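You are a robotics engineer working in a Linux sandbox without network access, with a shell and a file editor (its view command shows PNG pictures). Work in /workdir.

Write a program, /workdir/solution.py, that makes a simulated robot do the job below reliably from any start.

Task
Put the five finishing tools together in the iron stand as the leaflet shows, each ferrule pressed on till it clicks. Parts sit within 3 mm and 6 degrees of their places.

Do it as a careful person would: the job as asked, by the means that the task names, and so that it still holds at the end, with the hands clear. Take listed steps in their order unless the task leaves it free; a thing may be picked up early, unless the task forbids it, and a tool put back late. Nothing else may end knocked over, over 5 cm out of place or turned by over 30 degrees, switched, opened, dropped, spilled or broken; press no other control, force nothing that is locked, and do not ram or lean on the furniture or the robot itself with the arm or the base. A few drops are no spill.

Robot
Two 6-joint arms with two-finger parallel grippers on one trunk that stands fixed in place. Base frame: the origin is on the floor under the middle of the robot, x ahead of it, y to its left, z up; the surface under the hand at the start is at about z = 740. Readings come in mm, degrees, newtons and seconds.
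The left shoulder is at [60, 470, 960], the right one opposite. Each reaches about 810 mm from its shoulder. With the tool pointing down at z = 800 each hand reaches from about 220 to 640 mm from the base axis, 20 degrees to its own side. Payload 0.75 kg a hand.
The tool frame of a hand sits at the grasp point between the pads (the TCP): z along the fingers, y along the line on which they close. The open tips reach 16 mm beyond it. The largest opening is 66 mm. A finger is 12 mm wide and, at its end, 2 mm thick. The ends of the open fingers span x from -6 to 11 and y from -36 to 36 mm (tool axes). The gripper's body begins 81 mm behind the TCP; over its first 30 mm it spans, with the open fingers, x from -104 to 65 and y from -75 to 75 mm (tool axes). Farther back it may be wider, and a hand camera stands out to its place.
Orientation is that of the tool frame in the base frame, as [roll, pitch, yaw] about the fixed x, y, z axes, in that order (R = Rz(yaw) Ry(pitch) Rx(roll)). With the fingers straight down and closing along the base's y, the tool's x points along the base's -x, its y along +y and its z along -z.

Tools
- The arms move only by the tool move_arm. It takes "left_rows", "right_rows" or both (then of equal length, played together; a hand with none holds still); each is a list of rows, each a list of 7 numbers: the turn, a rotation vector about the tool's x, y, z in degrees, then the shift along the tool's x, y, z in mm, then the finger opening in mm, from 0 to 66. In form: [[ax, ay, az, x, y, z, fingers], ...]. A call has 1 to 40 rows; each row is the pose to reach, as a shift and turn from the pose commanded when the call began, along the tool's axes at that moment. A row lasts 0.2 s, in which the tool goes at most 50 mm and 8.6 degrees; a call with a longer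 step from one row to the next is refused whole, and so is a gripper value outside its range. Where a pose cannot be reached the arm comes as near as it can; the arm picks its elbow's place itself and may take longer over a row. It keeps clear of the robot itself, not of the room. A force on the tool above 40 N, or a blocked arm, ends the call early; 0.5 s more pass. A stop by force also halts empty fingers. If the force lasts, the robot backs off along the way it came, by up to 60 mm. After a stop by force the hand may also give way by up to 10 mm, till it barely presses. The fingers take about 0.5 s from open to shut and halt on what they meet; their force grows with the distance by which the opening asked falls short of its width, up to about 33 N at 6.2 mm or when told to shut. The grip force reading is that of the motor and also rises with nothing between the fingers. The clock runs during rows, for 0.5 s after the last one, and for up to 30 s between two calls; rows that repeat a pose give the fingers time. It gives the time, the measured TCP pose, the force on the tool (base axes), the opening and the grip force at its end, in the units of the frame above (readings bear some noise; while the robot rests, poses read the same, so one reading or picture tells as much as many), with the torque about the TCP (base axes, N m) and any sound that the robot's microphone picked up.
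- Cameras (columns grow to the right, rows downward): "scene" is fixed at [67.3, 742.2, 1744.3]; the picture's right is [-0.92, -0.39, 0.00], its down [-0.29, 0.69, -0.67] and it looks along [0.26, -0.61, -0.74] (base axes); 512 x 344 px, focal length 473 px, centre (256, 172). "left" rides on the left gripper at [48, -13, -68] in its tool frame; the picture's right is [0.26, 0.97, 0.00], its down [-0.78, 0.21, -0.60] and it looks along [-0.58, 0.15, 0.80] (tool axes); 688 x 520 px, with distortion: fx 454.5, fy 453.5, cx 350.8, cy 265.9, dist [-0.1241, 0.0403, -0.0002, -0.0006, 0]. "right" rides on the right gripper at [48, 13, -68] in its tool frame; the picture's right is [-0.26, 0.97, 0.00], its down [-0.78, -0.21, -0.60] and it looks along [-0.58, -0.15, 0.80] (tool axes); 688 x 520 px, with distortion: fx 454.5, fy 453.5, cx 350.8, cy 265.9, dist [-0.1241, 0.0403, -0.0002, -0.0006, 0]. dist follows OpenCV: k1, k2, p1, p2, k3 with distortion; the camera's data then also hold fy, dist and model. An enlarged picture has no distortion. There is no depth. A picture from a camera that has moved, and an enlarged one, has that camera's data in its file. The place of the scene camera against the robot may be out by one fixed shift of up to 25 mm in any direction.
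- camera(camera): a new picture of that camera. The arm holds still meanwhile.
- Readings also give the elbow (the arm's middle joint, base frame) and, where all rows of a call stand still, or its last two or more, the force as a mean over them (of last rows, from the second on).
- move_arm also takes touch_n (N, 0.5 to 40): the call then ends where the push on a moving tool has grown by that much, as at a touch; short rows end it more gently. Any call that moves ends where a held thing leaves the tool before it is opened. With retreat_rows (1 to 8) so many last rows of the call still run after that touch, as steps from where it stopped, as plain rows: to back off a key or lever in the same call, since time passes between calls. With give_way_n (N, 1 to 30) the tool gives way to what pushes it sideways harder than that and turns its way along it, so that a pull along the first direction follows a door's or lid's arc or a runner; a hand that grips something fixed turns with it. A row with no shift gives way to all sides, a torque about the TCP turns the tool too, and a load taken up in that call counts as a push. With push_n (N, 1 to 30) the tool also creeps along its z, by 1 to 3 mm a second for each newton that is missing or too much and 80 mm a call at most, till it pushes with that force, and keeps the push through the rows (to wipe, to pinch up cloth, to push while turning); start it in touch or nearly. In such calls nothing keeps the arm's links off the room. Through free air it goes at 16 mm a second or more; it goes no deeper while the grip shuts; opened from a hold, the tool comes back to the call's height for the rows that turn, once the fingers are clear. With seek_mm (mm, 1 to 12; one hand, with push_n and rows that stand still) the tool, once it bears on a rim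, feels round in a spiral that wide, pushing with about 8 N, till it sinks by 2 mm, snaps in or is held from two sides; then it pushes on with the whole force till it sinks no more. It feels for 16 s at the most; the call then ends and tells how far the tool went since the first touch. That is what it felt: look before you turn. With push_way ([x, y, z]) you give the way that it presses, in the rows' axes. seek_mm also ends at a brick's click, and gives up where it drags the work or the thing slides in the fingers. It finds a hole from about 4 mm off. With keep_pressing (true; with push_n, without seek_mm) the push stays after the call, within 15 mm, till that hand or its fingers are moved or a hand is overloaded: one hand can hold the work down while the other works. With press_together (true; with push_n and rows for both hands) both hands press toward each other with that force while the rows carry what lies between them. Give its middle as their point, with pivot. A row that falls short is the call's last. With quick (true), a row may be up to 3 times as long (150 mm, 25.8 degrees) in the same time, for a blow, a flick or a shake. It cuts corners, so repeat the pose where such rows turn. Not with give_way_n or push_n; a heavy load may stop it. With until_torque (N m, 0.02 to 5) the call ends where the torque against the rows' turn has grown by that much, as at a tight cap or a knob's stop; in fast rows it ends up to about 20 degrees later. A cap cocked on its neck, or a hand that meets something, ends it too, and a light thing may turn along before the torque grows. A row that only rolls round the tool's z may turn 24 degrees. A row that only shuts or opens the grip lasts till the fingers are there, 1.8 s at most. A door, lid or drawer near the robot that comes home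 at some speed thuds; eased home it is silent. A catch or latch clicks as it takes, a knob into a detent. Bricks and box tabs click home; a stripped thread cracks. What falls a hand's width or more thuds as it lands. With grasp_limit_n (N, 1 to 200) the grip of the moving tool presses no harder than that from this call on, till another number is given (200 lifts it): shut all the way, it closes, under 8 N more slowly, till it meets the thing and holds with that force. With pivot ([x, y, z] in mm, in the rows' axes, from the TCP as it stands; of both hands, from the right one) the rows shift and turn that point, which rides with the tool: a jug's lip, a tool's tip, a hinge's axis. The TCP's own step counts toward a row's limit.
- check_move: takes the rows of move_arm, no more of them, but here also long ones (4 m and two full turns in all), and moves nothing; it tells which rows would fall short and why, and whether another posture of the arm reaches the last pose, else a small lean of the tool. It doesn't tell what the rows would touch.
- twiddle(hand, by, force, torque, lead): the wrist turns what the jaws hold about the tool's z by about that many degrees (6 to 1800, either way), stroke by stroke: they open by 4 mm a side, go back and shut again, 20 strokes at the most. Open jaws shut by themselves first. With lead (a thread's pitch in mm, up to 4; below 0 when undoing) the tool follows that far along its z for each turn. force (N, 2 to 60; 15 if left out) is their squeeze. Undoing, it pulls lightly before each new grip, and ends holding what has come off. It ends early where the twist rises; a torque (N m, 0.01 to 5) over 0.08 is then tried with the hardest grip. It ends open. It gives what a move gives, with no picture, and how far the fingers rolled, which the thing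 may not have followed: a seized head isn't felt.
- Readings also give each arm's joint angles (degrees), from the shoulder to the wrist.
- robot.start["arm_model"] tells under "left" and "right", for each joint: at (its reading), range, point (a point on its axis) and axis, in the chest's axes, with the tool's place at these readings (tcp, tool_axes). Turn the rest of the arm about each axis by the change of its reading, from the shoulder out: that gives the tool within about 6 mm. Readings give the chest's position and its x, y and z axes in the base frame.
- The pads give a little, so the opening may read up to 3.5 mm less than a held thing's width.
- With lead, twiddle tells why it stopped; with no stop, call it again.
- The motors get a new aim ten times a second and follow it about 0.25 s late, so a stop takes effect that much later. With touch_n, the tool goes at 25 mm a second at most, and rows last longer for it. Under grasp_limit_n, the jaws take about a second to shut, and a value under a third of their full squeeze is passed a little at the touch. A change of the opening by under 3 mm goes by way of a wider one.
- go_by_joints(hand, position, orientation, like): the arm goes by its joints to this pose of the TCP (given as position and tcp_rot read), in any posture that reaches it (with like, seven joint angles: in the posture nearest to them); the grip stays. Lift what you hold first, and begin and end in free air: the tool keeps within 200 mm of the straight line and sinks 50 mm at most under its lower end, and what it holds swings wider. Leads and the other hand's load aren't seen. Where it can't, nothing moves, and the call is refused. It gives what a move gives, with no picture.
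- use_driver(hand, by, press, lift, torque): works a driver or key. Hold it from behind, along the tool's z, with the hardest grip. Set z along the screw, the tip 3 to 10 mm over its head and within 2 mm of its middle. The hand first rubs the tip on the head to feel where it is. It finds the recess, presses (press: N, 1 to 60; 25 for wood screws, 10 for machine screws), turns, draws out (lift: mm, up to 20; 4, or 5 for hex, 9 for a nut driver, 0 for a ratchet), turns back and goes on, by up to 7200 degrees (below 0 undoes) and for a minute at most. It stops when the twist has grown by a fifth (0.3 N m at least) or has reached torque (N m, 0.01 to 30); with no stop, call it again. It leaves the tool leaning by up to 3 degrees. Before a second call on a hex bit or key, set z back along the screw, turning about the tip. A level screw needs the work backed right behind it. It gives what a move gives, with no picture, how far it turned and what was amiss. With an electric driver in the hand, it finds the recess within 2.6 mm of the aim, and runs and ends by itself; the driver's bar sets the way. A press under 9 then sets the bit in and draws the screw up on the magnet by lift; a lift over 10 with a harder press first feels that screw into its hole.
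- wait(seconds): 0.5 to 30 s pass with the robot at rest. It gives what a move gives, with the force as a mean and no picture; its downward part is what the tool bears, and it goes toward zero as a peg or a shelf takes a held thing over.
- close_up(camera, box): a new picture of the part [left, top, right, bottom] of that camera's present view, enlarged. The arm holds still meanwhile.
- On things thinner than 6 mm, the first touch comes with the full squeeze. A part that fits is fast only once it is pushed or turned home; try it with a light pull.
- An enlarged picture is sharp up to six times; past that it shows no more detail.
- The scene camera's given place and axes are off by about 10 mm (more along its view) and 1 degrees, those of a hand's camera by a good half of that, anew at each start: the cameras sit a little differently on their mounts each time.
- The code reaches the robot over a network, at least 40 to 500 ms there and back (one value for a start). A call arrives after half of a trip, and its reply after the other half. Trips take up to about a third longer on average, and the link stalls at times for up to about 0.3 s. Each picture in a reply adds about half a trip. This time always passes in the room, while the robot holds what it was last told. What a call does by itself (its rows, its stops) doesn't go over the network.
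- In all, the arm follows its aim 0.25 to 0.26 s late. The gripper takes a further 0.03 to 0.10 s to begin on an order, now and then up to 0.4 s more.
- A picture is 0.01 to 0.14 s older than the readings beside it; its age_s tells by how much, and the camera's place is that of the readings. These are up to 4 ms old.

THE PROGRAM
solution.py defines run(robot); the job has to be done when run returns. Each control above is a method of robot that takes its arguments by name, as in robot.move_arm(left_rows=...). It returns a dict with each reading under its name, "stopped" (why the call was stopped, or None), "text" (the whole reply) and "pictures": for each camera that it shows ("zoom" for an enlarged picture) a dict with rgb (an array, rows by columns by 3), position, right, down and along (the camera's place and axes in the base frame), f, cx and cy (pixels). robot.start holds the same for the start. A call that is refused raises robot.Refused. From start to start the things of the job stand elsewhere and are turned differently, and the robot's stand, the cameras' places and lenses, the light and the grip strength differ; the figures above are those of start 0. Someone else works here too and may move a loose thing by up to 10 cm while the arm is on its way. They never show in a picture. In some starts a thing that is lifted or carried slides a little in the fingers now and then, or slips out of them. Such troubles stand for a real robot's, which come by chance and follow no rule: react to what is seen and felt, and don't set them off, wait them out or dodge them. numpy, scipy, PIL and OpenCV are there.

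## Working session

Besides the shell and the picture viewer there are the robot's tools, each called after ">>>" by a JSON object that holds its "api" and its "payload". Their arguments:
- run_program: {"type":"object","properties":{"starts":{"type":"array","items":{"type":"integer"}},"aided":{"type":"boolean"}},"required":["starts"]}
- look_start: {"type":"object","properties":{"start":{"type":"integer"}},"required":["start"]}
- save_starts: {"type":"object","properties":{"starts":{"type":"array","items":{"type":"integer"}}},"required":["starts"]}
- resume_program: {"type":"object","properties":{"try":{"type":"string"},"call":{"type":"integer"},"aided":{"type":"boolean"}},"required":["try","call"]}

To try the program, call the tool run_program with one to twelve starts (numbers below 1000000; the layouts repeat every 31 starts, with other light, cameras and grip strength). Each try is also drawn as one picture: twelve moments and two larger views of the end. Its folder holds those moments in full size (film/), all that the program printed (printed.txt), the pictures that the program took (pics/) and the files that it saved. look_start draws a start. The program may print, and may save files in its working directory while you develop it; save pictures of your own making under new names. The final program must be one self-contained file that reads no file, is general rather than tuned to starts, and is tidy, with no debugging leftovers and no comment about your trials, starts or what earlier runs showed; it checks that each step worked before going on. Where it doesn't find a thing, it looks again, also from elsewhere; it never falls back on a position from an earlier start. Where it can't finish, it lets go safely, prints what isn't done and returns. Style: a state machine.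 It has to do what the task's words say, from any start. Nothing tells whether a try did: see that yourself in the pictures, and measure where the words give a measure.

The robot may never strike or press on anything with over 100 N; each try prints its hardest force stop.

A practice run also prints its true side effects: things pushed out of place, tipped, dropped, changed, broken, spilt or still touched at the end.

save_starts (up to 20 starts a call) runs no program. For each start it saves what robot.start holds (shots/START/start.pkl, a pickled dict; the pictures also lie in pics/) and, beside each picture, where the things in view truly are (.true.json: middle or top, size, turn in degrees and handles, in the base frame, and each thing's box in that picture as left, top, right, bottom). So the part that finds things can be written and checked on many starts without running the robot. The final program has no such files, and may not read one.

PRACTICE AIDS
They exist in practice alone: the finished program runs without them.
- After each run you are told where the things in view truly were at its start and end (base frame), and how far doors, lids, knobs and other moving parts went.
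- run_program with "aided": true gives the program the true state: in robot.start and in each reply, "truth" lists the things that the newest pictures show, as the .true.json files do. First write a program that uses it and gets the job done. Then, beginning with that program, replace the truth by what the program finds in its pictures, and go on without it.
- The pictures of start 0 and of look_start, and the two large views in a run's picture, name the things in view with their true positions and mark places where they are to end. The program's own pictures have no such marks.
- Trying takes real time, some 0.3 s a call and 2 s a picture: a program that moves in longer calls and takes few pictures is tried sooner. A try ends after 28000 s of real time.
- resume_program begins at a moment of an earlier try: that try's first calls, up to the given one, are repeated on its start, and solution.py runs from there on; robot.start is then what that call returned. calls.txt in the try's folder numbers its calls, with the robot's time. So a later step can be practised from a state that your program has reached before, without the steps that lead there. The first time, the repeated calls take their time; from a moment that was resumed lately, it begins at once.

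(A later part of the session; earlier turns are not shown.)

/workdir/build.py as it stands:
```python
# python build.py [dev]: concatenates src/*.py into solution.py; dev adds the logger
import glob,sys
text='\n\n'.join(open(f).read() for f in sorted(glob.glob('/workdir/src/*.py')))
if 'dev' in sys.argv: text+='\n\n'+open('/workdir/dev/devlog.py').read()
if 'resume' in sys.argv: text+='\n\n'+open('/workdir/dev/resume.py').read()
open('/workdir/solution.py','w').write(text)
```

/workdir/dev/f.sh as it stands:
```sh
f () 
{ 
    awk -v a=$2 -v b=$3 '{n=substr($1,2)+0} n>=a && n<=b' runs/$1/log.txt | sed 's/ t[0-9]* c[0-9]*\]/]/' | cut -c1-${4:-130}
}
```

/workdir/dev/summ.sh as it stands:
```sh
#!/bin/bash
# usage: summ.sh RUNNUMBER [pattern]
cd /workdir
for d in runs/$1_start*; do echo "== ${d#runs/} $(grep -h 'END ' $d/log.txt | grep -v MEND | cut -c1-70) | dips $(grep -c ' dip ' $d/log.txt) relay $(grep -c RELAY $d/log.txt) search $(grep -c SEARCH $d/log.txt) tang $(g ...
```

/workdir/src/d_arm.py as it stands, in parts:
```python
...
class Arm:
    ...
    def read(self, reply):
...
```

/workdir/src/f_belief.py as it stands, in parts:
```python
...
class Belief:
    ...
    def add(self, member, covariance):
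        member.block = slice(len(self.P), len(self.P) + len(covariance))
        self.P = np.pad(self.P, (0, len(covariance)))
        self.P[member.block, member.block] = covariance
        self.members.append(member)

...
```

```bash
cd /workdir && for d in runs/02[5-9]_* runs/03[01]_*; do awk -v d=${d#runs/} '/ PICK /{p=$5" "$6} /left the tool|slipped out/{print d, $1, p}' $d/log.txt; done | cut -c1-70; python - <<'E'
import ast,re
src='\n'.join(open(f).read() for f in sorted(__import__('glob').glob('/workdir/src/*.py')))
t=ast.parse(src)
names=set()
for n in ast.walk(t):
    if isinstance(n,(ast.FunctionDef,ast.ClassDef)): names.add(n.name)
    if isinstance(n,ast.Name) and isinstance(n.ctx,ast.Store): names.add(n.id)
    if isinstance(n,ast.Attribute) and isinstance(n.ctx,ast.Store): names.add(n.attr)
    if isinstance(n,ast.alias): names.add((n.asname or n.name).split('.')[0])
    if isinstance(n,ast.arg): names.add(n.arg)
print([n for n in names if len(re.findall(r'\b'+n+r'\b',src))<2])
E
awk 'length>120' src/*.py; python build.py dev
```

```text
026_start94 [121 triangle[ 561.4
027_start111 [559 ring[366.5 147.6
027_start26 [573 cross[367.2 0.1
027_start26 [636 triangle[584.2 162.7
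029_start129 [594 triangle[ 555.6
029_start131 [475 ring[280.2 71.4
029_start132 [608 bar[ 593.9
030_start139 [473 star[258.2 180.6
030_start139 [498 star[354.1 82.6
030_start139 [633 star[351.1 151.2
030_start139 [768 triangle[335.3 -74.7
031_start153 [684 triangle[388.6 67.5
031_start156 [614 bar[350.3 -75.0
031_start156 [615 bar[350.3 -75.0
031_start158 [526 bar[ 350.3
['__post_init__']
```

>>> {"api": "run_program", "payload": {"starts": [160,161,162,163,164,165,166,167,168,169,170,171]}}

```text
start 160: the program ran to its end; ended at 1016 s after 670 calls; force stops 0; side effects: none; picture: runs/039_start160/film.png
truly, at the start (base frame, mm): iron tool stand middle [492.0, 26.0, 757.0], turned 96.0 degrees; red handle middle [548.0, 265.0, 785.0], turned -134.0 degrees; star head middle [323.0, -197.0, 749.0], turned 152.0 degrees; yellow handle middle [493.0, 185.0, 785.0], turned -120.0 degrees; ring head middle [353.0, -259.0, 748.0], turned 85.0 degrees; green handle middle [278.0, 45.0, 785.0], turned 107.0 degrees; bar head middle [379.0, -21.0, 746.0], turned -41.0 degrees; blue handle middle [413.0, 248.0, 785.0], turned 37.0 degrees; cross head middle [410.0, -97.0, 748.0], turned -17.0 degrees; white handle middle [420.0, 97.0, 785.0], turned 98.0 degrees; triangle head middle [555.0, -111.0, 750.0], turned -164.0 degrees; ferrule middle [579.0, 88.0, 747.0], turned 15.0 degrees; ferrule middle [629.0, 328.0, 747.0], turned -50.0 degrees; ferrule middle [427.0, 141.0, 747.0], turned 168.0 degrees; ferrule middle [321.0, -29.0, 747.0], turned -123.0 degrees; ferrule middle [338.0, 81.0, 747.0], turned -29.0 degrees
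truly, at the end (base frame, mm): iron tool stand middle [492.0, 26.0, 757.0], turned 96.0 degrees; red handle middle [504.0, -74.0, 795.0], turned -56.0 degrees; star head middle [504.0, -75.0, 845.0], turned 168.0 degrees; yellow handle middle [498.0, -24.0, 795.0], turned -137.0 degrees; ring head middle [498.0, -24.0, 845.0], turned 89.0 degrees; green handle middle [493.0, 26.0, 795.0], turned 129.0 degrees; bar head middle [493.0, 25.0, 845.0], turned 98.0 degrees; blue handle middle [487.0, 76.0, 795.0], turned 16.0 degrees; cross head middle [487.0, 76.0, 845.0], turned 96.0 degrees; white handle middle [482.0, 125.0, 795.0], turned -137.0 degrees; triangle head middle [483.0, 128.0, 845.0], turned -25.0 degrees; ferrule middle [498.0, -24.0, 833.0], turned 19.0 degrees; ferrule middle [482.0, 125.0, 833.0], turned 13.0 degrees; ferrule middle [504.0, -74.0, 833.0], turned 68.0 degrees; ferrule middle [493.0, 26.0, 833.0], turned -91.0 degrees; ferrule middle [487.0, 76.0, 833.0], turned 7.0 degrees

start 161: the program ran to its end; ended at 1631 s after 840 calls; force stops 0; side effects: none; picture: runs/039_start161/film.png
truly, at the start (base frame, mm): iron tool stand middle [560.0, 180.0, 757.0], turned -90.0 degrees; red handle middle [539.0, 375.0, 785.0], turned 41.0 degrees; star head middle [617.0, -65.0, 749.0], turned -88.0 degrees; yellow handle middle [457.0, 211.0, 785.0], turned 30.0 degrees; ring head middle [478.0, -86.0, 748.0], turned -93.0 degrees; green handle middle [599.0, 399.0, 785.0], turned -17.0 degrees; bar head middle [372.0, -88.0, 746.0], turned -166.0 degrees; blue handle middle [632.0, 181.0, 785.0], turned 174.0 degrees; cross head middle [587.0, 26.0, 748.0], turned 35.0 degrees; white handle middle [632.0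, 134.0, 785.0], turned -174.0 degrees; triangle head middle [413.0, 303.0, 750.0], turned 83.0 degrees; ferrule middle [634.0, 350.0, 747.0], turned 31.0 degrees; ferrule middle [382.0, 169.0, 747.0], turned 30.0 degrees; ferrule middle [501.0, 68.0, 747.0], turned -88.0 degrees; ferrule middle [619.0, -142.0, 747.0], turned -41.0 degrees; head block middle [550.0, -20.0, 754.0], turned -90.0 degrees
truly, at the end (base frame, mm): iron tool stand middle [560.0, 180.0, 757.0], turned -90.0 degrees; red handle middle [560.0, 280.0, 795.0], turned 162.0 degrees; star head middle [560.0, 281.0, 845.0], turned -19.0 degrees; yellow handle middle [560.0, 230.0, 795.0], turned 37.0 degrees; ring head middle [560.0, 230.0, 845.0], turned -6.0 degrees; green handle middle [560.0, 180.0, 795.0], turned -107.0 degrees; bar head middle [560.0, 180.0, 845.0], turned 90.0 degrees; blue handle middle [560.0, 130.0, 795.0], turned -130.0 degrees; cross head middle [560.0, 130.0, 845.0], turned -1.0 degrees; white handle middle [560.0, 80.0, 795.0], turned -155.0 degrees; triangle head middle [558.0, 77.0, 845.0], turned 150.0 degrees; ferrule middle [560.0, 130.0, 833.0], turned 19.0 degrees; ferrule middle [560.0, 180.0, 833.0], turned -53.0 degrees; ferrule middle [560.0, 280.0, 833.0], turned -3.0 degrees; ferrule middle [560.0, 230.0, 833.0], turned 161.0 degrees; ferrule middle [560.0, 80.0, 833.0], turned 18.0 degrees
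truly, parts that move: brown mailer left wall top turns from 90 (shut) to 0 (open) degrees: -0 at the start, -0 to -0 on the way, -0 at the end; brown mailer left outer wall turns from 90 (shut) to 0 (open) degrees: -0 at the start, -0 to -0 on the way, -0 at the end

start 162: the program ran to its end; ended at 974 s after 653 calls; force stops 0; side effects: none; picture: runs/039_start162/film.png
truly, at the start (base frame, mm): iron tool stand middle [510.0, 30.0, 757.0], turned -90.0 degrees; red handle middle [573.0, 50.0, 785.0], turned 13.0 degrees; star head middle [437.0, -13.0, 749.0], turned -32.0 degrees; yellow handle middle [423.0, 55.0, 785.0], turned -66.0 degrees; ring head middle [281.0, 75.0, 748.0], turned -143.0 degrees; green handle middle [422.0, 264.0, 785.0], turned 164.0 degrees; bar head middle [293.0, -132.0, 750.0], turned -171.0 degrees; blue handle middle [454.0, 135.0, 785.0], turned -172.0 degrees; cross head middle [353.0, -56.0, 748.0], turned -81.0 degrees; white handle middle [318.0, 236.0, 785.0], turned 111.0 degrees; triangle head middle [519.0, -243.0, 750.0], turned -48.0 degrees; ferrule middle [534.0, 245.0, 747.0], turned -146.0 degrees; ferrule middle [297.0, -164.0, 747.0], turned 108.0 degrees; ferrule middle [558.0, 188.0, 747.0], turned -151.0 degrees; ferrule middle [332.0, 90.0, 747.0], turned -115.0 degrees; ferrule middle [582.0, 143.0, 747.0], turned -82.0 degrees
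truly, at the end (base frame, mm): iron tool stand middle [510.0, 30.0, 757.0], turned -90.0 degrees; red handle middle [510.0, 130.0, 795.0], turned -47.0 degrees; star head middle [509.0, 129.0, 845.0], turned 126.0 degrees; yellow handle middle [510.0, 80.0, 795.0], turned -47.0 degrees; ring head middle [510.0, 80.0, 845.0], turned 131.0 degrees; green handle middle [510.0, 30.0, 795.0], turned 131.0 degrees; bar head middle [510.0, 30.0, 845.0], turned 90.0 degrees; blue handle middle [510.0, -20.0, 795.0], turned -116.0 degrees; cross head middle [510.0, -20.0, 845.0], turned 91.0 degrees; white handle middle [510.0, -70.0, 795.0], turned -106.0 degrees; triangle head middle [508.0, -73.0, 845.0], turned 151.0 degrees; ferrule middle [510.0, 130.0, 833.0], turned 140.0 degrees; ferrule middle [510.0, -70.0, 833.0], turned 21.0 degrees; ferrule middle [510.0, 80.0, 833.0], turned -158.0 degrees; ferrule middle [510.0, -20.0, 833.0], turned -96.0 degrees; ferrule middle [510.0, 30.0, 833.0], turned -139.0 degrees

start 163: the program ran to its end; ended at 1115 s after 720 calls; force stops 0; side effects: none; picture: runs/039_start163/film.png
truly, at the start (base frame, mm): iron tool stand middle [487.0, -7.0, 757.0], turned -92.0 degrees; red handle middle [352.0, -44.0, 785.0], turned 115.0 degrees; star head middle [313.0, -191.0, 749.0], turned 66.0 degrees; yellow handle middle [520.0, 196.0, 785.0], turned -77.0 degrees; ring head middle [570.0, -19.0, 748.0], turned -5.0 degrees; green handle middle [607.0, 334.0, 785.0], turned 21.0 degrees; bar head middle [593.0, -229.0, 746.0], turned 62.0 degrees; blue handle middle [361.0, 12.0, 785.0], turned 83.0 degrees; cross head middle [272.0, -29.0, 748.0], turned 111.0 degrees; white handle middle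 [419.0, 144.0, 785.0], turned 136.0 degrees; triangle head middle [414.0, -72.0, 750.0], turned -40.0 degrees; ferrule middle [425.0, 263.0, 747.0], turned -98.0 degrees; ferrule middle [284.0, 174.0, 747.0], turned 18.0 degrees; ferrule middle [316.0, 128.0, 747.0], turned -67.0 degrees; ferrule middle [406.0, -241.0, 747.0], turned -47.0 degrees; ferrule middle [368.0, 114.0, 747.0], turned 35.0 degrees
truly, at the end (base frame, mm): iron tool stand middle [487.0, -7.0, 757.0], turned -92.0 degrees; red handle middle [490.0, 93.0, 795.0], turned 114.0 degrees; star head middle [489.0, 92.0, 845.0], turned 125.0 degrees; yellow handle middle [489.0, 43.0, 795.0], turned -47.0 degrees; ring head middle [489.0, 43.0, 845.0], turned 52.0 degrees; green handle middle [487.0, -7.0, 795.0], turned -27.0 degrees; bar head middle [487.0, -7.0, 845.0], turned 87.0 degrees; blue handle middle [485.0, -57.0, 795.0], turned 96.0 degrees; cross head middle [485.0, -57.0, 845.0], turned 88.0 degrees; white handle middle [483.0, -107.0, 795.0], turned -135.0 degrees; triangle head middle [481.0, -110.0, 845.0], turned 147.0 degrees; ferrule middle [490.0, 93.0, 833.0], turned -94.0 degrees; ferrule middle [487.0, -7.0, 833.0], turned 102.0 degrees; ferrule middle [485.0, -57.0, 833.0], turned -37.0 degrees; ferrule middle [483.0, -107.0, 833.0], turned -60.0 degrees; ferrule middle [489.0, 43.0, 833.0], turned 71.0 degrees
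truly, parts that move: brown mailer left inner wall turns from 90 (shut) to 0 (open) degrees: -0 at the start, -0 to -0 on the way, -0 at the end

start 164: the program ran to its end; ended at 1058 s after 675 calls; force stops 0; side effects: none; picture: runs/039_start164/film.png
truly, at the start (base frame, mm): iron tool stand middle [510.0, 30.0, 757.0], turned -90.0 degrees; red handle middle [560.0, 185.0, 785.0], turned -78.0 degrees; star head middle [433.0, -50.0, 749.0], turned 21.0 degrees; yellow handle middle [454.0, 212.0, 785.0], turned 75.0 degrees; ring head middle [527.0, -266.0, 748.0], turned 41.0 degrees; green handle middle [513.0, 239.0, 785.0], turned -95.0 degrees; bar head middle [414.0, 31.0, 746.0], turned -174.0 degrees; blue handle middle [413.0, 292.0, 785.0], turned -2.0 degrees; cross head middle [576.0, -23.0, 748.0], turned 136.0 degrees; white handle middle [357.0, 186.0, 785.0], turned 4.0 degrees; triangle head middle [372.0, -61.0, 750.0], turned -72.0 degrees; ferrule middle [272.0, 147.0, 747.0], turned -9.0 degrees; ferrule middle [404.0, 112.0, 747.0], turned 64.0 degrees; ferrule middle [578.0, 61.0, 747.0], turned 103.0 degrees; ferrule middle [635.0, -270.0, 747.0], turned 143.0 degrees; ferrule middle [366.0, 29.0, 747.0], turned -106.0 degrees
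truly, at the end (base frame, mm): iron tool stand middle [510.0, 30.0, 757.0], turned -90.0 degrees; red handle middle [510.0, 130.0, 795.0], turned -83.0 degrees; star head middle [511.0, 131.0, 845.0], turned -18.0 degrees; yellow handle middle [510.0, 80.0, 795.0], turned 15.0 degrees; ring head middle [510.0, 80.0, 845.0], turned 115.0 degrees; green handle middle [510.0, 30.0, 795.0], turned -156.0 degrees; bar head middle [510.0, 30.0, 845.0], turned 89.0 degrees; blue handle middle [510.0, -20.0, 795.0], turned -84.0 degrees; cross head middle [510.0, -20.0, 845.0], turned 90.0 degrees; white handle middle [510.0, -70.0, 795.0], turned 61.0 degrees; triangle head middle [509.0, -73.0, 845.0], turned 150.0 degrees; ferrule middle [510.0, -70.0, 833.0], turned -89.0 degrees; ferrule middle [510.0, 80.0, 833.0], turned 91.0 degrees; ferrule middle [510.0, 30.0, 833.0], turned 89.0 degrees; ferrule middle [510.0, -20.0, 833.0], turned -149.0 degrees; ferrule middle [510.0, 130.0, 833.0], turned 162.0 degrees

start 165: the program ran to its end; ended at 1234 s after 799 calls; force stops 0; side effects: none; picture: runs/039_start165/film.png
truly, at the start (base frame, mm): iron tool stand middle [560.0, 80.0, 757.0], turned -90.0 degrees; red handle middle [383.0, 174.0, 785.0], turned -113.0 degrees; star head middle [471.0, -45.0, 749.0], turned 95.0 degrees; yellow handle middle [629.0, 304.0, 785.0], turned -90.0 degrees; ring head middle [416.0, -39.0, 748.0], turned -157.0 degrees; green handle middle [309.0, 274.0, 785.0], turned -121.0 degrees; bar head middle [634.0, 98.0, 746.0], turned -78.0 degrees; blue handle middle [410.0, 381.0, 785.0], turned -139.0 degrees; cross head middle [503.0, -191.0, 748.0], turned 127.0 degrees; white handle middle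 [437.0, 94.0, 785.0], turned 60.0 degrees; triangle head middle [600.0, -163.0, 750.0], turned -103.0 degrees; ferrule middle [488.0, 157.0, 747.0], turned 98.0 degrees; ferrule middle [473.0, 38.0, 747.0], turned 34.0 degrees; ferrule middle [445.0, 180.0, 747.0], turned -12.0 degrees; ferrule middle [590.0, 311.0, 747.0], turned -67.0 degrees; ferrule middle [323.0, -80.0, 747.0], turned 156.0 degrees
truly, at the end (base frame, mm): iron tool stand middle [560.0, 80.0, 757.0], turned -90.0 degrees; red handle middle [560.0, 180.0, 795.0], turned -109.0 degrees; star head middle [558.0, 180.0, 845.0], turned 125.0 degrees; yellow handle middle [560.0, 130.0, 795.0], turned -135.0 degrees; ring head middle [560.0, 130.0, 845.0], turned 138.0 degrees; green handle middle [560.0, 80.0, 795.0], turned 41.0 degrees; bar head middle [560.0, 80.0, 845.0], turned 92.0 degrees; blue handle middle [560.0, 30.0, 795.0], turned 119.0 degrees; cross head middle [560.0, 30.0, 845.0], turned 0.0 degrees; white handle middle [560.0, -20.0, 795.0], turned 57.0 degrees; triangle head middle [558.0, -23.0, 845.0], turned 151.0 degrees; ferrule middle [560.0, 130.0, 833.0], turned 117.0 degrees; ferrule middle [560.0, 30.0, 833.0], turned 22.0 degrees; ferrule middle [560.0, 180.0, 833.0], turned -69.0 degrees; ferrule middle [560.0, -20.0, 833.0], turned -13.0 degrees; ferrule middle [560.0, 80.0, 833.0], turned 159.0 degrees
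truly, parts that move: brown mailer front wall turns from 90 (shut) to 0 (open) degrees: 0 at the start, 0 to 0 on the way, 0 at the end

start 166: the program ran to its end; ended at 1217 s after 739 calls; force stops 0; side effects: none; picture: runs/039_start166/film.png
truly, at the start (base frame, mm): iron tool stand middle [513.0, 241.0, 757.0], turned 175.0 degrees; red handle middle [601.0, 308.0, 785.0], turned 103.0 degrees; star head middle [561.0, -186.0, 749.0], turned -102.0 degrees; yellow handle middle [382.0, 163.0, 785.0], turned 112.0 degrees; ring head middle [544.0, -134.0, 748.0], turned 85.0 degrees; green handle middle [522.0, 178.0, 785.0], turned -179.0 degrees; bar head middle [395.0, -48.0, 746.0], turned 1.0 degrees; blue handle middle [379.0, 375.0, 785.0], turned -142.0 degrees; cross head middle [421.0, -161.0, 748.0], turned -169.0 degrees; white handle middle [453.0, 371.0, 785.0], turned 163.0 degrees; triangle head middle [506.0, 34.0, 750.0], turned -23.0 degrees; ferrule middle [592.0, 169.0, 747.0], turned -95.0 degrees; ferrule middle [548.0, 133.0, 747.0], turned 75.0 degrees; ferrule middle [502.0, 307.0, 747.0], turned 89.0 degrees; ferrule middle [597.0, 105.0, 747.0], turned -119.0 degrees; ferrule middle [500.0, 128.0, 747.0], turned -164.0 degrees
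truly, at the end (base frame, mm): iron tool stand middle [513.0, 241.0, 757.0], turned 175.0 degrees; red handle middle [613.0, 231.0, 795.0], turned 98.0 degrees; star head middle [612.0, 232.0, 845.0], turned 31.0 degrees; yellow handle middle [563.0, 236.0, 795.0], turned 127.0 degrees; ring head middle [563.0, 236.0, 845.0], turned -21.0 degrees; green handle middle [513.0, 241.0, 795.0], turned 62.0 degrees; bar head middle [513.0, 241.0, 845.0], turned -3.0 degrees; blue handle middle [463.0, 245.0, 795.0], turned 61.0 degrees; cross head middle [464.0, 245.0, 845.0], turned -7.0 degrees; white handle middle [414.0, 250.0, 795.0], turned 0.0 degrees; triangle head middle [417.0, 251.0, 845.0], turned -64.0 degrees; ferrule middle [513.0, 241.0, 833.0], turned -33.0 degrees; ferrule middle [414.0, 250.0, 833.0], turned -125.0 degrees; ferrule middle [463.0, 245.0, 833.0], turned 54.0 degrees; ferrule middle [563.0, 236.0, 833.0], turned -88.0 degrees; ferrule middle [613.0, 231.0, 833.0], turned -139.0 degrees

start 167: the program ran to its end; ended at 1205 s after 789 calls; force stops 0; side effects: none; picture: runs/039_start167/film.png
truly, at the start (base frame, mm): iron tool stand middle [507.0, 39.0, 757.0], turned -90.0 degrees; red handle middle [412.0, 315.0, 785.0], turned 25.0 degrees; star head middle [375.0, 79.0, 749.0], turned -145.0 degrees; yellow handle middle [571.0, 253.0, 785.0], turned -61.0 degrees; ring head middle [351.0, -12.0, 748.0], turned -82.0 degrees; green handle middle [474.0, 256.0, 785.0], turned 163.0 degrees; bar head middle [516.0, -134.0, 746.0], turned -109.0 degrees; blue handle middle [574.0, 117.0, 785.0], turned -63.0 degrees; cross head middle [442.0, -204.0, 748.0], turned -75.0 degrees; white handle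 middle [657.0, 291.0, 785.0], turned 47.0 degrees; triangle head middle [482.0, -239.0, 750.0], turned 78.0 degrees; ferrule middle [452.0, 111.0, 747.0], turned 97.0 degrees; ferrule middle [360.0, -83.0, 747.0], turned 148.0 degrees; ferrule middle [516.0, 265.0, 747.0], turned -15.0 degrees; ferrule middle [433.0, 30.0, 747.0], turned 48.0 degrees; letter m type middle [435.0, 370.0, 752.0], turned -90.0 degrees
truly, at the end (base frame, mm): iron tool stand middle [507.0, 39.0, 757.0], turned -90.0 degrees; red handle middle [507.0, 139.0, 795.0], turned 9.0 degrees; star head middle [506.0, 138.0, 845.0], turned 125.0 degrees; yellow handle middle [507.0, 90.0, 795.0], turned -105.0 degrees; ring head middle [507.0, 90.0, 845.0], turned 137.0 degrees; green handle middle [508.0, 39.0, 795.0], turned 125.0 degrees; bar head middle [507.0, 39.0, 845.0], turned 90.0 degrees; blue handle middle [507.0, -11.0, 795.0], turned 18.0 degrees; cross head middle [507.0, -10.0, 845.0], turned 90.0 degrees; white handle middle [507.0, -61.0, 795.0], turned 15.0 degrees; triangle head middle [505.0, -63.0, 845.0], turned 150.0 degrees; ferrule middle [507.0, 90.0, 833.0], turned 150.0 degrees; ferrule middle [507.0, -11.0, 833.0], turned -105.0 degrees; ferrule middle [508.0, 39.0, 833.0], turned -160.0 degrees; ferrule middle [507.0, -61.0, 833.0], turned 101.0 degrees; ferrule middle [507.0, 139.0, 833.0], turned 76.0 degrees
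truly, parts that move: brown mailer left inner wall turns from 90 (shut) to 0 (open) degrees: -0 at the start, -0 to -0 on the way, -0 at the end

start 168: the program ran to its end; ended at 1037 s after 722 calls; force stops 0; side effects: none; picture: runs/039_start168/film.png
truly, at the start (base frame, mm): iron tool stand middle [560.0, 80.0, 757.0], turned -90.0 degrees; red handle middle [737.0, 371.0, 785.0], turned -18.0 degrees; star head middle [439.0, 142.0, 749.0], turned 2.0 degrees; ring head middle [486.0, -40.0, 748.0], turned -63.0 degrees; green handle middle [464.0, 70.0, 785.0], turned -79.0 degrees; bar head middle [338.0, -157.0, 746.0], turned -112.0 degrees; blue handle middle [640.0, 40.0, 785.0], turned 121.0 degrees; cross head middle [328.0, 21.0, 748.0], turned -107.0 degrees; white handle middle [646.0, 333.0, 785.0], turned 84.0 degrees; triangle head middle [410.0, -178.0, 750.0], turned -150.0 degrees; ferrule middle [490.0, 113.0, 747.0], turned -131.0 degrees; ferrule middle [413.0, -21.0, 747.0], turned 103.0 degrees; ferrule middle [447.0, 193.0, 747.0], turned -68.0 degrees; ferrule middle [630.0, 132.0, 747.0], turned 128.0 degrees; ferrule middle [507.0, 250.0, 747.0], turned 56.0 degrees; letter m type middle [485.0, 420.0, 752.0], turned -90.0 degrees
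truly, at the end (base frame, mm): iron tool stand middle [560.0, 80.0, 757.0], turned -90.0 degrees; red handle middle [560.0, 180.0, 795.0], turned 6.0 degrees; star head middle [559.0, 179.0, 845.0], turned 126.0 degrees; yellow handle middle [560.0, 130.0, 795.0], turned -92.0 degrees; ring head middle [560.0, 131.0, 845.0], turned 112.0 degrees; green handle middle [560.0, 80.0, 795.0], turned -103.0 degrees; bar head middle [560.0, 79.0, 845.0], turned 90.0 degrees; blue handle middle [560.0, 30.0, 795.0], turned 148.0 degrees; cross head middle [560.0, 30.0, 845.0], turned 90.0 degrees; white handle middle [560.0, -20.0, 795.0], turned 36.0 degrees; triangle head middle [559.0, -23.0, 845.0], turned 149.0 degrees; ferrule middle [560.0, 130.0, 833.0], turned -117.0 degrees; ferrule middle [560.0, -20.0, 833.0], turned 132.0 degrees; ferrule middle [560.0, 180.0, 833.0], turned 0.0 degrees; ferrule middle [560.0, 30.0, 833.0], turned 87.0 degrees; ferrule middle [560.0, 80.0, 833.0], turned 30.0 degrees

start 169: the program ran to its end; ended at 1094 s after 737 calls; force stops 0; side effects: none; picture: runs/039_start169/film.png
truly, at the start (base frame, mm): iron tool stand middle [553.0, 86.0, 757.0], turned -87.0 degrees; red handle middle [474.0, 290.0, 785.0], turned 61.0 degrees; star head middle [402.0, 169.0, 749.0], turned -121.0 degrees; yellow handle middle [298.0, 255.0, 785.0], turned 41.0 degrees; ring head middle [687.0, -175.0, 748.0], turned 134.0 degrees; green handle middle [426.0, 303.0, 785.0], turned 137.0 degrees; bar head middle [390.0, -90.0, 746.0], turned -42.0 degrees; blue handle middle [458.0, 222.0, 785.0], turned 109.0 degrees; cross head middle [464.0, -66.0, 748.0], turned 104.0 degrees; white handle middle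 [344.0, 67.0, 785.0], turned 3.0 degrees; triangle head middle [442.0, 4.0, 750.0], turned -118.0 degrees; ferrule middle [365.0, -24.0, 747.0], turned -147.0 degrees; ferrule middle [590.0, 334.0, 747.0], turned -31.0 degrees; ferrule middle [577.0, 282.0, 747.0], turned 52.0 degrees; ferrule middle [570.0, -68.0, 747.0], turned 72.0 degrees; ferrule middle [409.0, -253.0, 747.0], turned 140.0 degrees
truly, at the end (base frame, mm): iron tool stand middle [553.0, 86.0, 757.0], turned -87.0 degrees; red handle middle [549.0, 186.0, 795.0], turned 59.0 degrees; star head middle [548.0, 185.0, 845.0], turned 129.0 degrees; yellow handle middle [550.0, 136.0, 795.0], turned 16.0 degrees; ring head middle [551.0, 136.0, 845.0], turned 139.0 degrees; green handle middle [553.0, 86.0, 795.0], turned 99.0 degrees; bar head middle [553.0, 86.0, 845.0], turned 92.0 degrees; blue handle middle [556.0, 36.0, 795.0], turned 39.0 degrees; cross head middle [556.0, 36.0, 845.0], turned 93.0 degrees; white handle middle [558.0, -14.0, 795.0], turned -92.0 degrees; triangle head middle [556.0, -18.0, 845.0], turned 152.0 degrees; ferrule middle [549.0, 186.0, 833.0], turned -118.0 degrees; ferrule middle [553.0, 86.0, 833.0], turned -1.0 degrees; ferrule middle [550.0, 136.0, 833.0], turned 27.0 degrees; ferrule middle [558.0, -14.0, 833.0], turned 45.0 degrees; ferrule middle [556.0, 36.0, 833.0], turned -104.0 degrees

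start 170: the program ran to its end; ended at 1132 s after 661 calls; force stops 0; side effects: none; picture: runs/039_start170/film.png
truly, at the start (base frame, mm): iron tool stand middle [504.0, 73.0, 757.0], turned -92.0 degrees; red handle middle [582.0, 344.0, 785.0], turned 112.0 degrees; star head middle [583.0, 48.0, 749.0], turned -112.0 degrees; yellow handle middle [364.0, -59.0, 785.0], turned 85.0 degrees; ring head middle [516.0, -191.0, 748.0], turned -59.0 degrees; green handle middle [438.0, 180.0, 785.0], turned 101.0 degrees; bar head middle [302.0, 93.0, 746.0], turned -123.0 degrees; blue handle middle [485.0, 248.0, 785.0], turned 50.0 degrees; cross head middle [430.0, 32.0, 748.0], turned 24.0 degrees; white handle middle [571.0, -13.0, 785.0], turned 154.0 degrees; triangle head middle [659.0, -168.0, 750.0], turned 153.0 degrees; ferrule middle [393.0, 235.0, 747.0], turned -26.0 degrees; ferrule middle [250.0, -30.0, 747.0], turned 92.0 degrees; ferrule middle [565.0, 120.0, 747.0], turned 8.0 degrees; ferrule middle [339.0, 188.0, 747.0], turned 130.0 degrees; ferrule middle [392.0, 120.0, 747.0], turned -125.0 degrees
truly, at the end (base frame, mm): iron tool stand middle [504.0, 73.0, 757.0], turned -92.0 degrees; red handle middle [508.0, 173.0, 795.0], turned 97.0 degrees; star head middle [509.0, 174.0, 845.0], turned -19.0 degrees; yellow handle middle [507.0, 122.0, 795.0], turned 83.0 degrees; ring head middle [506.0, 122.0, 845.0], turned 131.0 degrees; green handle middle [504.0, 73.0, 795.0], turned 102.0 degrees; bar head middle [504.0, 72.0, 845.0], turned 87.0 degrees; blue handle middle [503.0, 23.0, 795.0], turned 25.0 degrees; cross head middle [503.0, 22.0, 845.0], turned 177.0 degrees; white handle middle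 [500.0, -28.0, 795.0], turned -177.0 degrees; triangle head middle [498.0, -31.0, 845.0], turned 148.0 degrees; ferrule middle [504.0, 73.0, 833.0], turned 144.0 degrees; ferrule middle [500.0, -28.0, 833.0], turned -15.0 degrees; ferrule middle [507.0, 122.0, 833.0], turned -82.0 degrees; ferrule middle [503.0, 23.0, 833.0], turned -155.0 degrees; ferrule middle [508.0, 172.0, 833.0], turned -122.0 degrees
truly, parts that move: brown mailer left inner wall turns from 90 (shut) to 0 (open) degrees: -0 at the start, -0 to -0 on the way, -0 at the end

start 171: the program ran to its end; ended at 1046 s after 691 calls; force stops 0; side effects: none; picture: runs/039_start171/film.png
truly, at the start (base frame, mm): iron tool stand middle [495.0, 1.0, 757.0], turned -84.0 degrees; red handle middle [489.0, 286.0, 785.0], turned -5.0 degrees; star head middle [384.0, -18.0, 749.0], turned 104.0 degrees; yellow handle middle [434.0, 183.0, 785.0], turned 88.0 degrees; ring head middle [484.0, -269.0, 748.0], turned -169.0 degrees; green handle middle [572.0, 10.0, 785.0], turned 127.0 degrees; bar head middle [514.0, -225.0, 746.0], turned -59.0 degrees; blue handle middle [355.0, 187.0, 785.0], turned -64.0 degrees; cross head middle [330.0, -10.0, 748.0], turned -6.0 degrees; white handle middle [385.0, 118.0, 785.0], turned -69.0 degrees; triangle head middle [352.0, -115.0, 750.0], turned 103.0 degrees; ferrule middle [581.0, 175.0, 747.0], turned -157.0 degrees; ferrule middle [513.0, 170.0, 747.0], turned 68.0 degrees; ferrule middle [274.0, 259.0, 747.0], turned -30.0 degrees; ferrule middle [584.0, -45.0, 747.0], turned -122.0 degrees; ferrule middle [621.0, -226.0, 747.0], turned -9.0 degrees
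truly, at the end (base frame, mm): iron tool stand middle [495.0, 1.0, 757.0], turned -84.0 degrees; red handle middle [484.0, 100.0, 795.0], turned -30.0 degrees; star head middle [483.0, 100.0, 845.0], turned 132.0 degrees; yellow handle middle [490.0, 50.0, 795.0], turned 55.0 degrees; ring head middle [490.0, 51.0, 845.0], turned 107.0 degrees; green handle middle [495.0, 1.0, 795.0], turned 172.0 degrees; bar head middle [495.0, 1.0, 845.0], turned 96.0 degrees; blue handle middle [500.0, -49.0, 795.0], turned 78.0 degrees; cross head middle [501.0, -49.0, 845.0], turned -174.0 degrees; white handle middle [506.0, -99.0, 795.0], turned -71.0 degrees; triangle head middle [505.0, -102.0, 845.0], turned 156.0 degrees; ferrule middle [495.0, 1.0, 833.0], turned -175.0 degrees; ferrule middle [484.0, 100.0, 833.0], turned 68.0 degrees; ferrule middle [500.0, -49.0, 833.0], turned 68.0 degrees; ferrule middle [490.0, 50.0, 833.0], turned 118.0 degrees; ferrule middle [506.0, -99.0, 833.0], turned 40.0 degrees
```

```bash
cd /workdir && dev/summ.sh 039 "" 110 10; cat runs/039_*/printed.txt | head; cp -r src tmp/src_039
```

```text
== 039_start160 [670 t1016 c164] END real 27 min, rss 270 MB | dips 16 relay 1 search 1 tang 0
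[55] DOUBT_STAND 
[202] MISHAP grip the part is not to be seen
[326] MISHAP grip the part is not to be seen
== 039_start161 [840 t1631 c275] END real 36 min, rss 1157 MB | dips 17 relay 4 search 3 tang 0
[132] SHOVE star[611.8 -61.7 747.9] right cost 19.5 [24.0  0.0  0.0] -> [628.6 -65.3 747.9]
== 039_start162 [653 t974 c147] END real 26 min, rss 256 MB | dips 17 relay 0 search 0 tang 0
[164] MISHAP seat the part sticks
[515] MISHAP grip the part has moved
== 039_start163 [720 t1115 c164] END real 28 min, rss 259 MB | dips 18 relay 2 search 1 tang 0
== 039_start164 [675 t1058 c142] END real 27 min, rss 285 MB | dips 17 relay 2 search 0 tang 0
== 039_start165 [799 t1234 c192] END real 30 min, rss 327 MB | dips 17 relay 4 search 1 tang 1
[45] MISHAP grip the part is not to be seen
[594] MISHAP grip the part has moved
[657] MISHAP travel the part has slid
[662] MISHAP set_down the held part has shifted
[682] MISHAP grip the part is not to be seen
[698] MISHAP grip the part has moved
== 039_start166 [739 t1217 c171] END real 29 min, rss 260 MB | dips 16 relay 3 search 1 tang 0
== 039_start167 [789 t1205 c283] END real 31 min, rss 1106 MB | dips 17 relay 1 search 3 tang 1
[42] SHOVE bar[ 510.3 -137.6  746.0] right cost 12.5 [-34.2  11.1   0.0] -> [ 488.9 -119.9  746.0]
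[84] SHOVE cross[ 436.2 -206.8  748.5] right cost 20.0 [-42.0   0.0   0.0] -> [ 417.9 -213.8  748.5]
[120] SHOVE bar[ 498.2 -129.9  746.2] right cost 20.2 [-24.0   0.0   0.0] -> [ 481.6 -129.5  746.2]
[513] MISHAP grip the part is not to be seen
== 039_start168 [722 t1037 c155] END real 27 min, rss 256 MB | dips 18 relay 2 search 1 tang 0
[85] DOUBT_STAND 
== 039_start169 [737 t1094 c162] END real 28 min, rss 256 MB | dips 20 relay 1 search 0 tang 0
== 039_start170 [661 t1132 c162] END real 29 min, rss 263 MB | dips 16 relay 2 search 1 tang 0
== 039_start171 [691 t1046 c156] END real 27 min, rss 251 MB | dips 17 relay 1 search 1 tang 0
```

View /workdir/runs/039_start161/film.png

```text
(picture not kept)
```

```bash
cd /workdir && . dev/f.sh; echo 162; f 039_start162 135 200 150; echo; echo 165; f 039_start165 640 712 130 | grep -v steer
```

```text
162
[139]   steer 1.2 10 [-0.6  0.8 -1.9 -1.5 -1.9  0.9]
[140]   dip [ 1.1 -1.6  0.4]
[141]   press 3.5 went 0.1 [-1.4  1.3 -0.4 -1.5 -1.9  1.1] F [-15.1  14.2   4.1]
[142]   lift [ 3.4 -3.8  2.6]
[143]  pic41 wide l stan:0.93/0.1 yell^:0.85/0.0 gree*:0.70/1.1
[153]   steer 2.0 10 [ 0.5 -0.4 -0.5 -3.0 -2.6  3.0]
[154]   dip [-1.2  1.3 -2.4]
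[154] SEAT depth 2.4
[155]   press 5.0 went 5.3 [  1.2  -1.2 -16.3  -3.6  -3.1   2.8] F [-15.6  15.3   1.4]
[156]   press 5.0 went 3.0 [ -0.2   0.7 -13.4  -3.3  -2.8   2.8] F [-5.1  5.9  2.8]
[157]   press 5.0 went 1.8 [ -0.7   1.6 -11.6  -3.3  -2.8   2.9] F [-16.3  14.4   3.3]
[158]   press 5.0 went 0.8 [ -1.5   2.3 -10.7  -3.3  -2.5   3.8] F [-7.8  7.6  3.1]
[159]   press 5.0 went -0.0 [ -1.1   1.8 -10.8  -3.5  -2.4   4.4] F [-13.0  12.3   2.6]
[160]   press 7.0 went 0.3 [ -1.3   2.0 -10.4  -3.6  -2.3   5.2] F [-15.5  16.2   5.4]
[161]   press 9.0 went 0.4 [ -2.1   2.5 -10.0  -3.6  -2.3   5.3] F [-16.3  16.2   6.8]
[162]   press 11.0 went 0.4 [-2.5  3.0 -9.6 -3.6 -2.2  5.3] F [-13.2  13.1   7.5]
[163]   press 13.0 went 0.1 [-2.4  3.2 -9.5 -3.7 -2.3  5.4] F [-6.6  6.5 10.4]
[164] MISHAP seat the part sticks
[164] RECOVER 
[166] WEIGH_UP 
[167]  pic42 wide l stan:0.89/0.0 gree*:0.71/3.3
[167]   turn cost 0.1 lean 21 cant 1 pinch at [ 0.2 -0.1 54.0]
[167] FIT the green tool's handle
[169]  pic43 wide l stan:0.93/0.2 gree*:0.65/0.4 star:0.82/0.0
[173]  pic44 wide l stan:0.91/0.0 yell^:0.93/0.2 gree*:0.67/0.3 star:0.83/0.0
[174]   steer 0.4 1 [-0.2 -0.1 -0.8  0.1  0.3 -0.1]
[175]   dip [-0.2  0.7 -2.9]
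[175] SEAT depth 2.9
[176]   press 5.0 went 4.2 [  0.6  -0.7 -16.9  -0.3  -0.3  -0.2] F [-8.1  7.2  2.1]
[177]   press 5.0 went 5.7 [  0.5  -0.3 -11.2  -0.3  -0.3  -0.0] F [-13.3  10.3   0.8]
[178]   press 5.0 went 4.1 [-0.1 -0.2 -7.0 -0.3 -0.3 -0.5] F [-1.7  1.7  3.1]
[179]   press 5.0 went 4.3 [ 0.3 -0.6 -2.7 -0.5 -0.3 -0.1] F [-10.2   8.1   3.9]
[180]   press 5.0 went 3.0 [ 0.1 -0.3  0.3 -0.5 -0.3 -0.1] F [-7.5  6.5  5.1]
[181]   press 2.5 went -0.2 [-0.3  0.6  0.1 -0.2 -0.3 -0.3] F [-12.4  10.3   5.0]
[182] RELEASE depth 24.0
[187] CHECK 
[188]  pic45 wide l stan:0.77/0.5 yell^:0.82/0.1 gree^:0.72/0.3 tria:0.71/0.1 star:0.82/0.0
[188]   fault the green tool's handle None [0.3 0.3 0.1] tilt 0.3
[188] CHOOSE 
[188] PICK blue handle[451.5 131.6 785.1] right cost 0.4 w24 lean 45f cant 0 slot
[191]  pic46 wide r stan:0.71/0.2 yell^:0.69/0.1 blue:0.84/0.1 ferr:0.82/0.0
[193]  pic47 wide r stan:0.86/0.3 yell^:0.60/0.6 red^:0.71/0.1 blue:0.83/0.0
[197]   steer 0.5 2 [ 0.8  0.0  0.3 -0.7  1.1 -0.7]
[199]   width 22.7

165
[640]  pic142 wide l stan:0.85/0.0 whit^:0.75/0.1 yell^:0.62/0.1 blue^:0.72/0.1 red^:0.68/1.5 bar^:0.60/0.6 star^:0.73/1.4 ring^:0
[641]  pic143 zoom l stan:0.82/0.0 blue^:0.80/1.1 gree^:0.64/0.0 bar^:0.62/0.5 ring^:0.72/0.0 ferr^:0.94/0.0 ferr^:0.86/0.0 ferr^:
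[641]   fault the green tool's bar None [ 0.0  0.9 -0.0] tilt 0.3 yaw -0.4
[641] CHOOSE 
[641] PICK cross[ 501.5 -198.6  747.9] right cost 4.0 w13 lean 78 cant 0 slot
[644]  pic144 wide r cros:0.81/0.1
[645]  pic145 zoom r cros:0.69/0.1
[645]   ident cross [ 501.0 -197.9  747.9] 3 | 12.2 12.8 9.6 15.3 10.0
[647]  pic146 wide r cros:0.79/0.2
[653]   width 11.5
[655] WEIGH_UP 
[656]  pic147 zoom r cros*:0.77/1.5
[656]   ident cross [ 500.0 -197.8  783.7] 3 | 12.2 12.8 9.6 15.3 10.0
[656]   turn cost 3.2 lean 77 cant -0 pinch at [ 1.8  0.2 27.9]
[656] FIT the blue tool's cross
[657] MISHAP travel the part has slid
[657] RECOVER 
[659] WEIGH_UP 
[660]  pic148 zoom r cros*:x0
[660]   ident cross [560.9  24.6 935.5] 3 | 12.2 12.8 9.6 15.3 10.0
[660]   turn cost inf lean 77 cant -0 pinch at [ 1.8  0.2 15.9]
[660] RELAY 
[660]   turn cost inf lean 77 cant -0 pinch at [ 1.8  0.2 15.9]
[660]   set down [ 282.7 -128.8  742.5]
[662]  pic149 wide r cros*:0.74/9.4
[662] MISHAP set_down the held part has shifted
[662] RECOVER 
[664] WEIGH_UP 
[665]  pic150 zoom r cros*:0.55/0.4
[665]   ident cross [ 282.4 -105.7  798.4] 3 | 12.2 12.8 9.6 15.3 10.0
[665]   turn cost inf lean 125 cant -4 pinch at [-1.9  0.5 14.5]
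[665] RELAY 
[665]   turn cost inf lean 125 cant -4 pinch at [-1.9  0.5 14.5]
[665]   set down [ 295.2 -119.7  742.5]
[667]  pic151 wide r tria:0.66/0.6 cros*:0.71/0.7
[671]   press 5.2 went 3.3 [ 0.7 -0.4 -0.6  0.1  0.2  0.2] F [-2.9 -3.4  6.0]
[672]   press 2.0 went 0.1 [ 0.7 -0.5 -0.5  0.2  0.2  0.2] F [-0.5 -0.6  2.8]
[678]  pic152 wide r tria:0.79/0.4 cros:0.52/1.3
[678] CHOOSE 
[678] PICK cross[ 272.0 -105.5  748.2] left cost 2.5 w13 lean 66f cant 0 slot
[681]  pic153 wide l tria:0.79/0.1
[682]  pic154 zoom l 
[682] MISHAP grip the part is not to be seen
[682] RECOVER 
[686]  pic155 wide l tria:0.81/0.1 cros:x1
[686] CHOOSE 
[686] PICK cross[ 272.1 -105.5  748.1] left cost 4.2 w13 lean 74 cant 0 slot
[688]  pic156 wide l cros:0.67/1.8
[689]  pic157 zoom l cros:0.62/0.2
[689]   ident cross [ 270.6 -104.8  747.7] 4 | 16.0 16.9 12.6 20.4 13.3
[698]  pic158 wide l cros:0.81/0.3
[698] MISHAP grip the part has moved
[698] RECOVER 
[702]  pic159 wide l cros:0.85/0.1
[702] CHOOSE 
[702] PICK triangle[335.9   0.8 750.4] right cost 4.0 w13 lean 71f cant 0 slot
[705]  pic160 wide r tria:0.72/0.1 cros:0.72/0.3
[706]  pic161 zoom r tria:0.73/0.1
[706]   ident triangle [335.7   0.6 750.7] 5 | 12.0 12.7 9.0 10.1 24.2
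[708]  pic162 wide r tria:0.70/0.1
```

```bash
cd /workdir && . dev/f.sh; f 039_start162 108 140 150; awk '$1>=125 && $1<=156' runs/039_start162/nudges.txt | awk '{printf "%s %s %s | q",$1,$2,$3; for(i=4;i<=9;i++) printf " %.1f",$i; printf " | ask"; for(i=10;i<=15;i++) printf " %.2f",$i; printf " | got"; for(i=16;i<=21;i++) printf " %.2f",$i; printf " | trim"; for(i=22;i<=27;i++) printf " %.1f",$i; print ""}'
```

```text
[109] CHECK 
[110]  pic35 wide l stan:0.71/0.0 yell^:0.79/0.3 red^:0.88/0.1 star:0.80/0.0 ferr:0.84/0.0
[110]   fault the yellow tool's handle None [-0.0 -0.2 -0.0] tilt 0.2
[110] CHOOSE 
[110] PICK green handle[420.3 261.4 785.0] left cost 0.1 w24 lean 12 cant 0 slot
[112]  pic36 wide l red^:0.71/0.1 gree:0.81/0.1 ferr:0.82/0.0 ferr:0.78/0.0 ferr:0.68/0.0
[115]  pic37 wide l red^:0.70/0.1 gree:0.78/0.0 ferr:0.83/0.0 ferr:0.72/0.0 ferr:0.69/0.0
[118]   steer 0.5 1 [-0.1  0.0  0.9  0.1 -0.1 -0.4]
[120]   width 22.6
[122] WEIGH_UP 
[123]  pic38 wide l gree*:0.64/0.5 ferr:0.67/0.0
[123]   turn cost 0.6 lean 12 cant -0 pinch at [-0.3  0.1 54.8]
[123] FIT the green tool's handle
[125]  pic39 wide l stan:0.73/0.0 yell^:0.83/0.3 gree*:0.64/0.4
[129]  pic40 wide l stan:0.65/0.3 yell^:0.85/0.3 gree*:0.70/4.6
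[139]   steer 1.2 10 [-0.6  0.8 -1.9 -1.5 -1.9  0.9]
[140]   dip [ 1.1 -1.6  0.4]
127 l 1 | q -45.4 57.9 36.9 1.6 71.8 10.2 | ask 0.00 -0.37 0.00 -0.30 -0.34 0.00 | got 0.02 0.00 -0.80 -0.31 -0.11 0.01 | trim 0.0 -0.2 0.3 0.1 -0.2 -0.1
128 l 1 | q -45.4 57.9 36.1 1.3 71.7 10.2 | ask 0.00 0.59 0.00 0.00 0.00 0.00 | got -0.01 0.53 0.08 -0.08 0.02 -0.01 | trim 0.0 -0.2 0.4 0.0 -0.2 -0.1
130 l 1 | q -45.4 58.5 36.2 1.2 71.7 10.2 | ask 0.00 0.37 0.00 0.00 -1.47 0.83 | got 0.01 0.64 -0.69 0.10 -1.01 0.92 | trim 0.0 -0.1 0.2 0.1 -0.1 -0.1
131 l 1 | q -45.4 59.1 35.5 1.3 70.7 11.1 | ask 0.00 0.00 0.00 0.00 0.05 -0.21 | got -0.01 -0.02 -1.02 0.08 0.98 -0.10 | trim 0.0 -0.1 -0.1 0.1 0.1 -0.0
132 l 1 | q -45.4 59.1 34.5 1.4 71.7 11.0 | ask 0.00 0.59 0.00 0.00 -0.18 -0.39 | got -0.01 0.26 0.43 0.00 -0.79 -0.20 | trim 0.0 -0.2 0.0 0.1 -0.0 0.0
133 l 1 | q -45.4 59.3 34.9 1.4 70.9 10.8 | ask 0.00 0.13 0.00 0.00 0.28 -0.20 | got 0.02 0.22 0.05 -0.08 0.49 -0.10 | trim 0.0 -0.2 0.0 0.1 0.0 0.0
134 l 1 | q -45.4 59.6 35.0 1.3 71.4 10.7 | ask 0.00 0.00 0.00 0.00 -0.26 0.00 | got -0.01 0.08 -0.17 -0.02 -0.23 -0.01 | trim 0.0 -0.2 0.0 0.1 0.1 0.0
135 l 1 | q -45.4 59.7 34.8 1.3 71.1 10.7 | ask 0.00 0.00 0.00 0.00 0.09 0.16 | got 0.02 0.01 -0.08 -0.07 0.42 0.21 | trim 0.0 -0.2 -0.0 0.0 0.1 0.1
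136 l 1 | q -45.4 59.7 34.7 1.2 71.6 10.9 | ask 0.00 0.00 0.00 0.00 -0.25 0.21 | got 0.01 -0.05 0.01 -0.01 -0.66 0.21 | trim 0.0 -0.2 -0.0 0.0 0.0 0.1
137 l 1 | q -45.4 59.6 34.7 1.2 70.9 11.1 | ask 0.00 0.00 0.00 0.00 0.41 0.11 | got -0.00 0.03 -0.03 0.02 0.50 0.01 | trim 0.0 -0.2 -0.0 0.0 0.1 0.0
138 l 1 | q -45.4 59.6 34.7 1.2 71.4 11.1 | ask 0.00 0.00 0.00 0.00 -0.07 0.00 | got -0.00 -0.02 -0.64 -0.01 0.43 -0.02 | trim 0.0 -0.2 -0.2 0.0 0.2 0.0
139 l 1 | q -45.4 59.6 34.0 1.2 71.8 11.1 | ask 0.00 0.28 0.00 0.00 0.00 0.17 | got -0.02 0.20 -0.15 -0.01 0.04 0.20 | trim 0.0 -0.2 -0.2 0.0 0.2 0.0
140 l 0 | q -45.4 59.8 33.9 1.2 71.9 11.3 | ask 0.00 0.83 0.00 0.00 0.00 0.00 | got -0.01 0.42 0.00 -0.03 -0.31 0.08 | trim 0.0 -0.2 -0.2 0.0 0.2 0.0
141 l 0 | q -45.4 60.2 33.9 1.2 71.6 11.4 | ask 0.00 0.34 0.00 0.00 -0.29 0.10 | got 0.03 0.63 -1.21 -0.06 0.43 0.13 | trim 0.0 -0.2 -0.2 0.0 0.2 0.0
142 l 0 | q -45.4 60.9 32.7 1.1 72.0 11.5 | ask -0.00 -0.28 -0.00 -0.00 -0.00 -0.00 | got -0.04 -0.20 0.01 0.07 -0.15 -0.02 | trim 0.0 -0.2 -0.2 0.0 0.2 0.0
144 l 1 | q -45.4 60.7 32.7 1.2 71.8 11.5 | ask 0.00 -0.12 0.00 0.00 0.80 0.45 | got -0.00 0.01 0.27 0.02 0.21 0.10 | trim 0.0 -0.2 -0.2 0.0 0.0 -0.1
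145 l 1 | q -45.4 60.7 33.0 1.2 72.1 11.6 | ask 0.00 -0.27 0.00 0.00 0.39 0.32 | got 0.00 -0.04 0.07 -0.01 0.15 0.00 | trim 0.0 -0.1 -0.1 0.0 -0.0 -0.1
146 l 1 | q -45.4 60.6 33.0 1.2 72.2 11.6 | ask 0.00 -0.26 0.00 0.00 0.20 0.34 | got -0.00 -0.18 0.14 0.00 0.02 0.00 | trim 0.0 -0.1 -0.1 0.0 -0.1 -0.2
147 l 1 | q -45.4 60.5 33.2 1.2 72.2 11.6 | ask 0.00 -0.15 0.00 0.00 0.07 0.34 | got -0.01 -0.08 0.12 0.01 0.28 0.10 | trim 0.0 -0.1 -0.1 0.0 -0.0 -0.3
148 l 1 | q -45.4 60.4 33.3 1.2 72.5 11.7 | ask 0.00 -0.13 0.00 0.00 -0.29 0.36 | got 0.01 0.02 -0.28 -0.10 -0.28 0.50 | trim 0.0 -0.0 -0.1 0.0 0.0 -0.2
149 l 1 | q -45.4 60.4 33.0 1.1 72.2 12.2 | ask 0.00 0.00 0.00 0.00 0.19 0.51 | got -0.00 -0.10 0.68 -0.19 -0.32 0.91 | trim 0.0 -0.1 0.0 -0.0 -0.1 -0.1
150 l 1 | q -45.4 60.3 33.7 0.9 71.9 13.1 | ask 0.00 -0.23 0.00 0.20 0.00 0.00 | got -0.03 -0.28 0.39 0.27 -0.33 0.07 | trim -0.0 -0.1 0.1 -0.0 -0.2 -0.1
151 l 1 | q -45.5 60.0 34.1 1.2 71.6 13.2 | ask 0.00 -0.14 0.00 0.00 0.07 -0.08 | got 0.00 -0.02 -0.02 0.01 0.18 0.00 | trim 0.0 -0.0 0.1 -0.0 -0.2 -0.1
152 l 1 | q -45.5 60.0 34.1 1.2 71.8 13.2 | ask 0.00 0.00 0.00 0.00 -0.12 -0.17 | got 0.01 -0.07 -0.04 -0.09 -0.14 0.00 | trim 0.0 -0.1 0.1 -0.0 -0.2 -0.1
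153 l 1 | q -45.4 59.9 34.0 1.1 71.6 13.2 | ask 0.00 0.00 0.00 0.00 0.07 0.13 | got 0.01 0.01 -0.14 -0.01 0.45 0.21 | trim 0.0 -0.1 0.1 -0.0 -0.1 -0.0
154 l 0 | q -45.4 59.9 33.9 1.1 72.1 13.4 | ask 0.00 0.69 0.00 0.00 0.00 0.00 | got -0.03 0.58 -0.07 0.11 -0.06 -0.01 | trim 0.0 -0.1 0.1 -0.0 -0.1 -0.0
155 l 0 | q -45.5 60.5 33.8 1.2 72.0 13.4 | ask 0.00 0.50 0.00 0.00 -0.80 -0.48 | got -0.01 0.81 -0.63 0.01 0.06 -0.28 | trim 0.0 -0.1 0.1 -0.0 -0.1 -0.0
156 l 0 | q -45.5 61.3 33.2 1.2 72.1 13.1 | ask 0.00 0.50 0.00 0.00 -0.79 -0.19 | got -0.03 0.50 -0.37 -0.01 -0.47 -0.01 | trim 0.0 -0.1 0.1 -0.0 -0.1 -0.0
```

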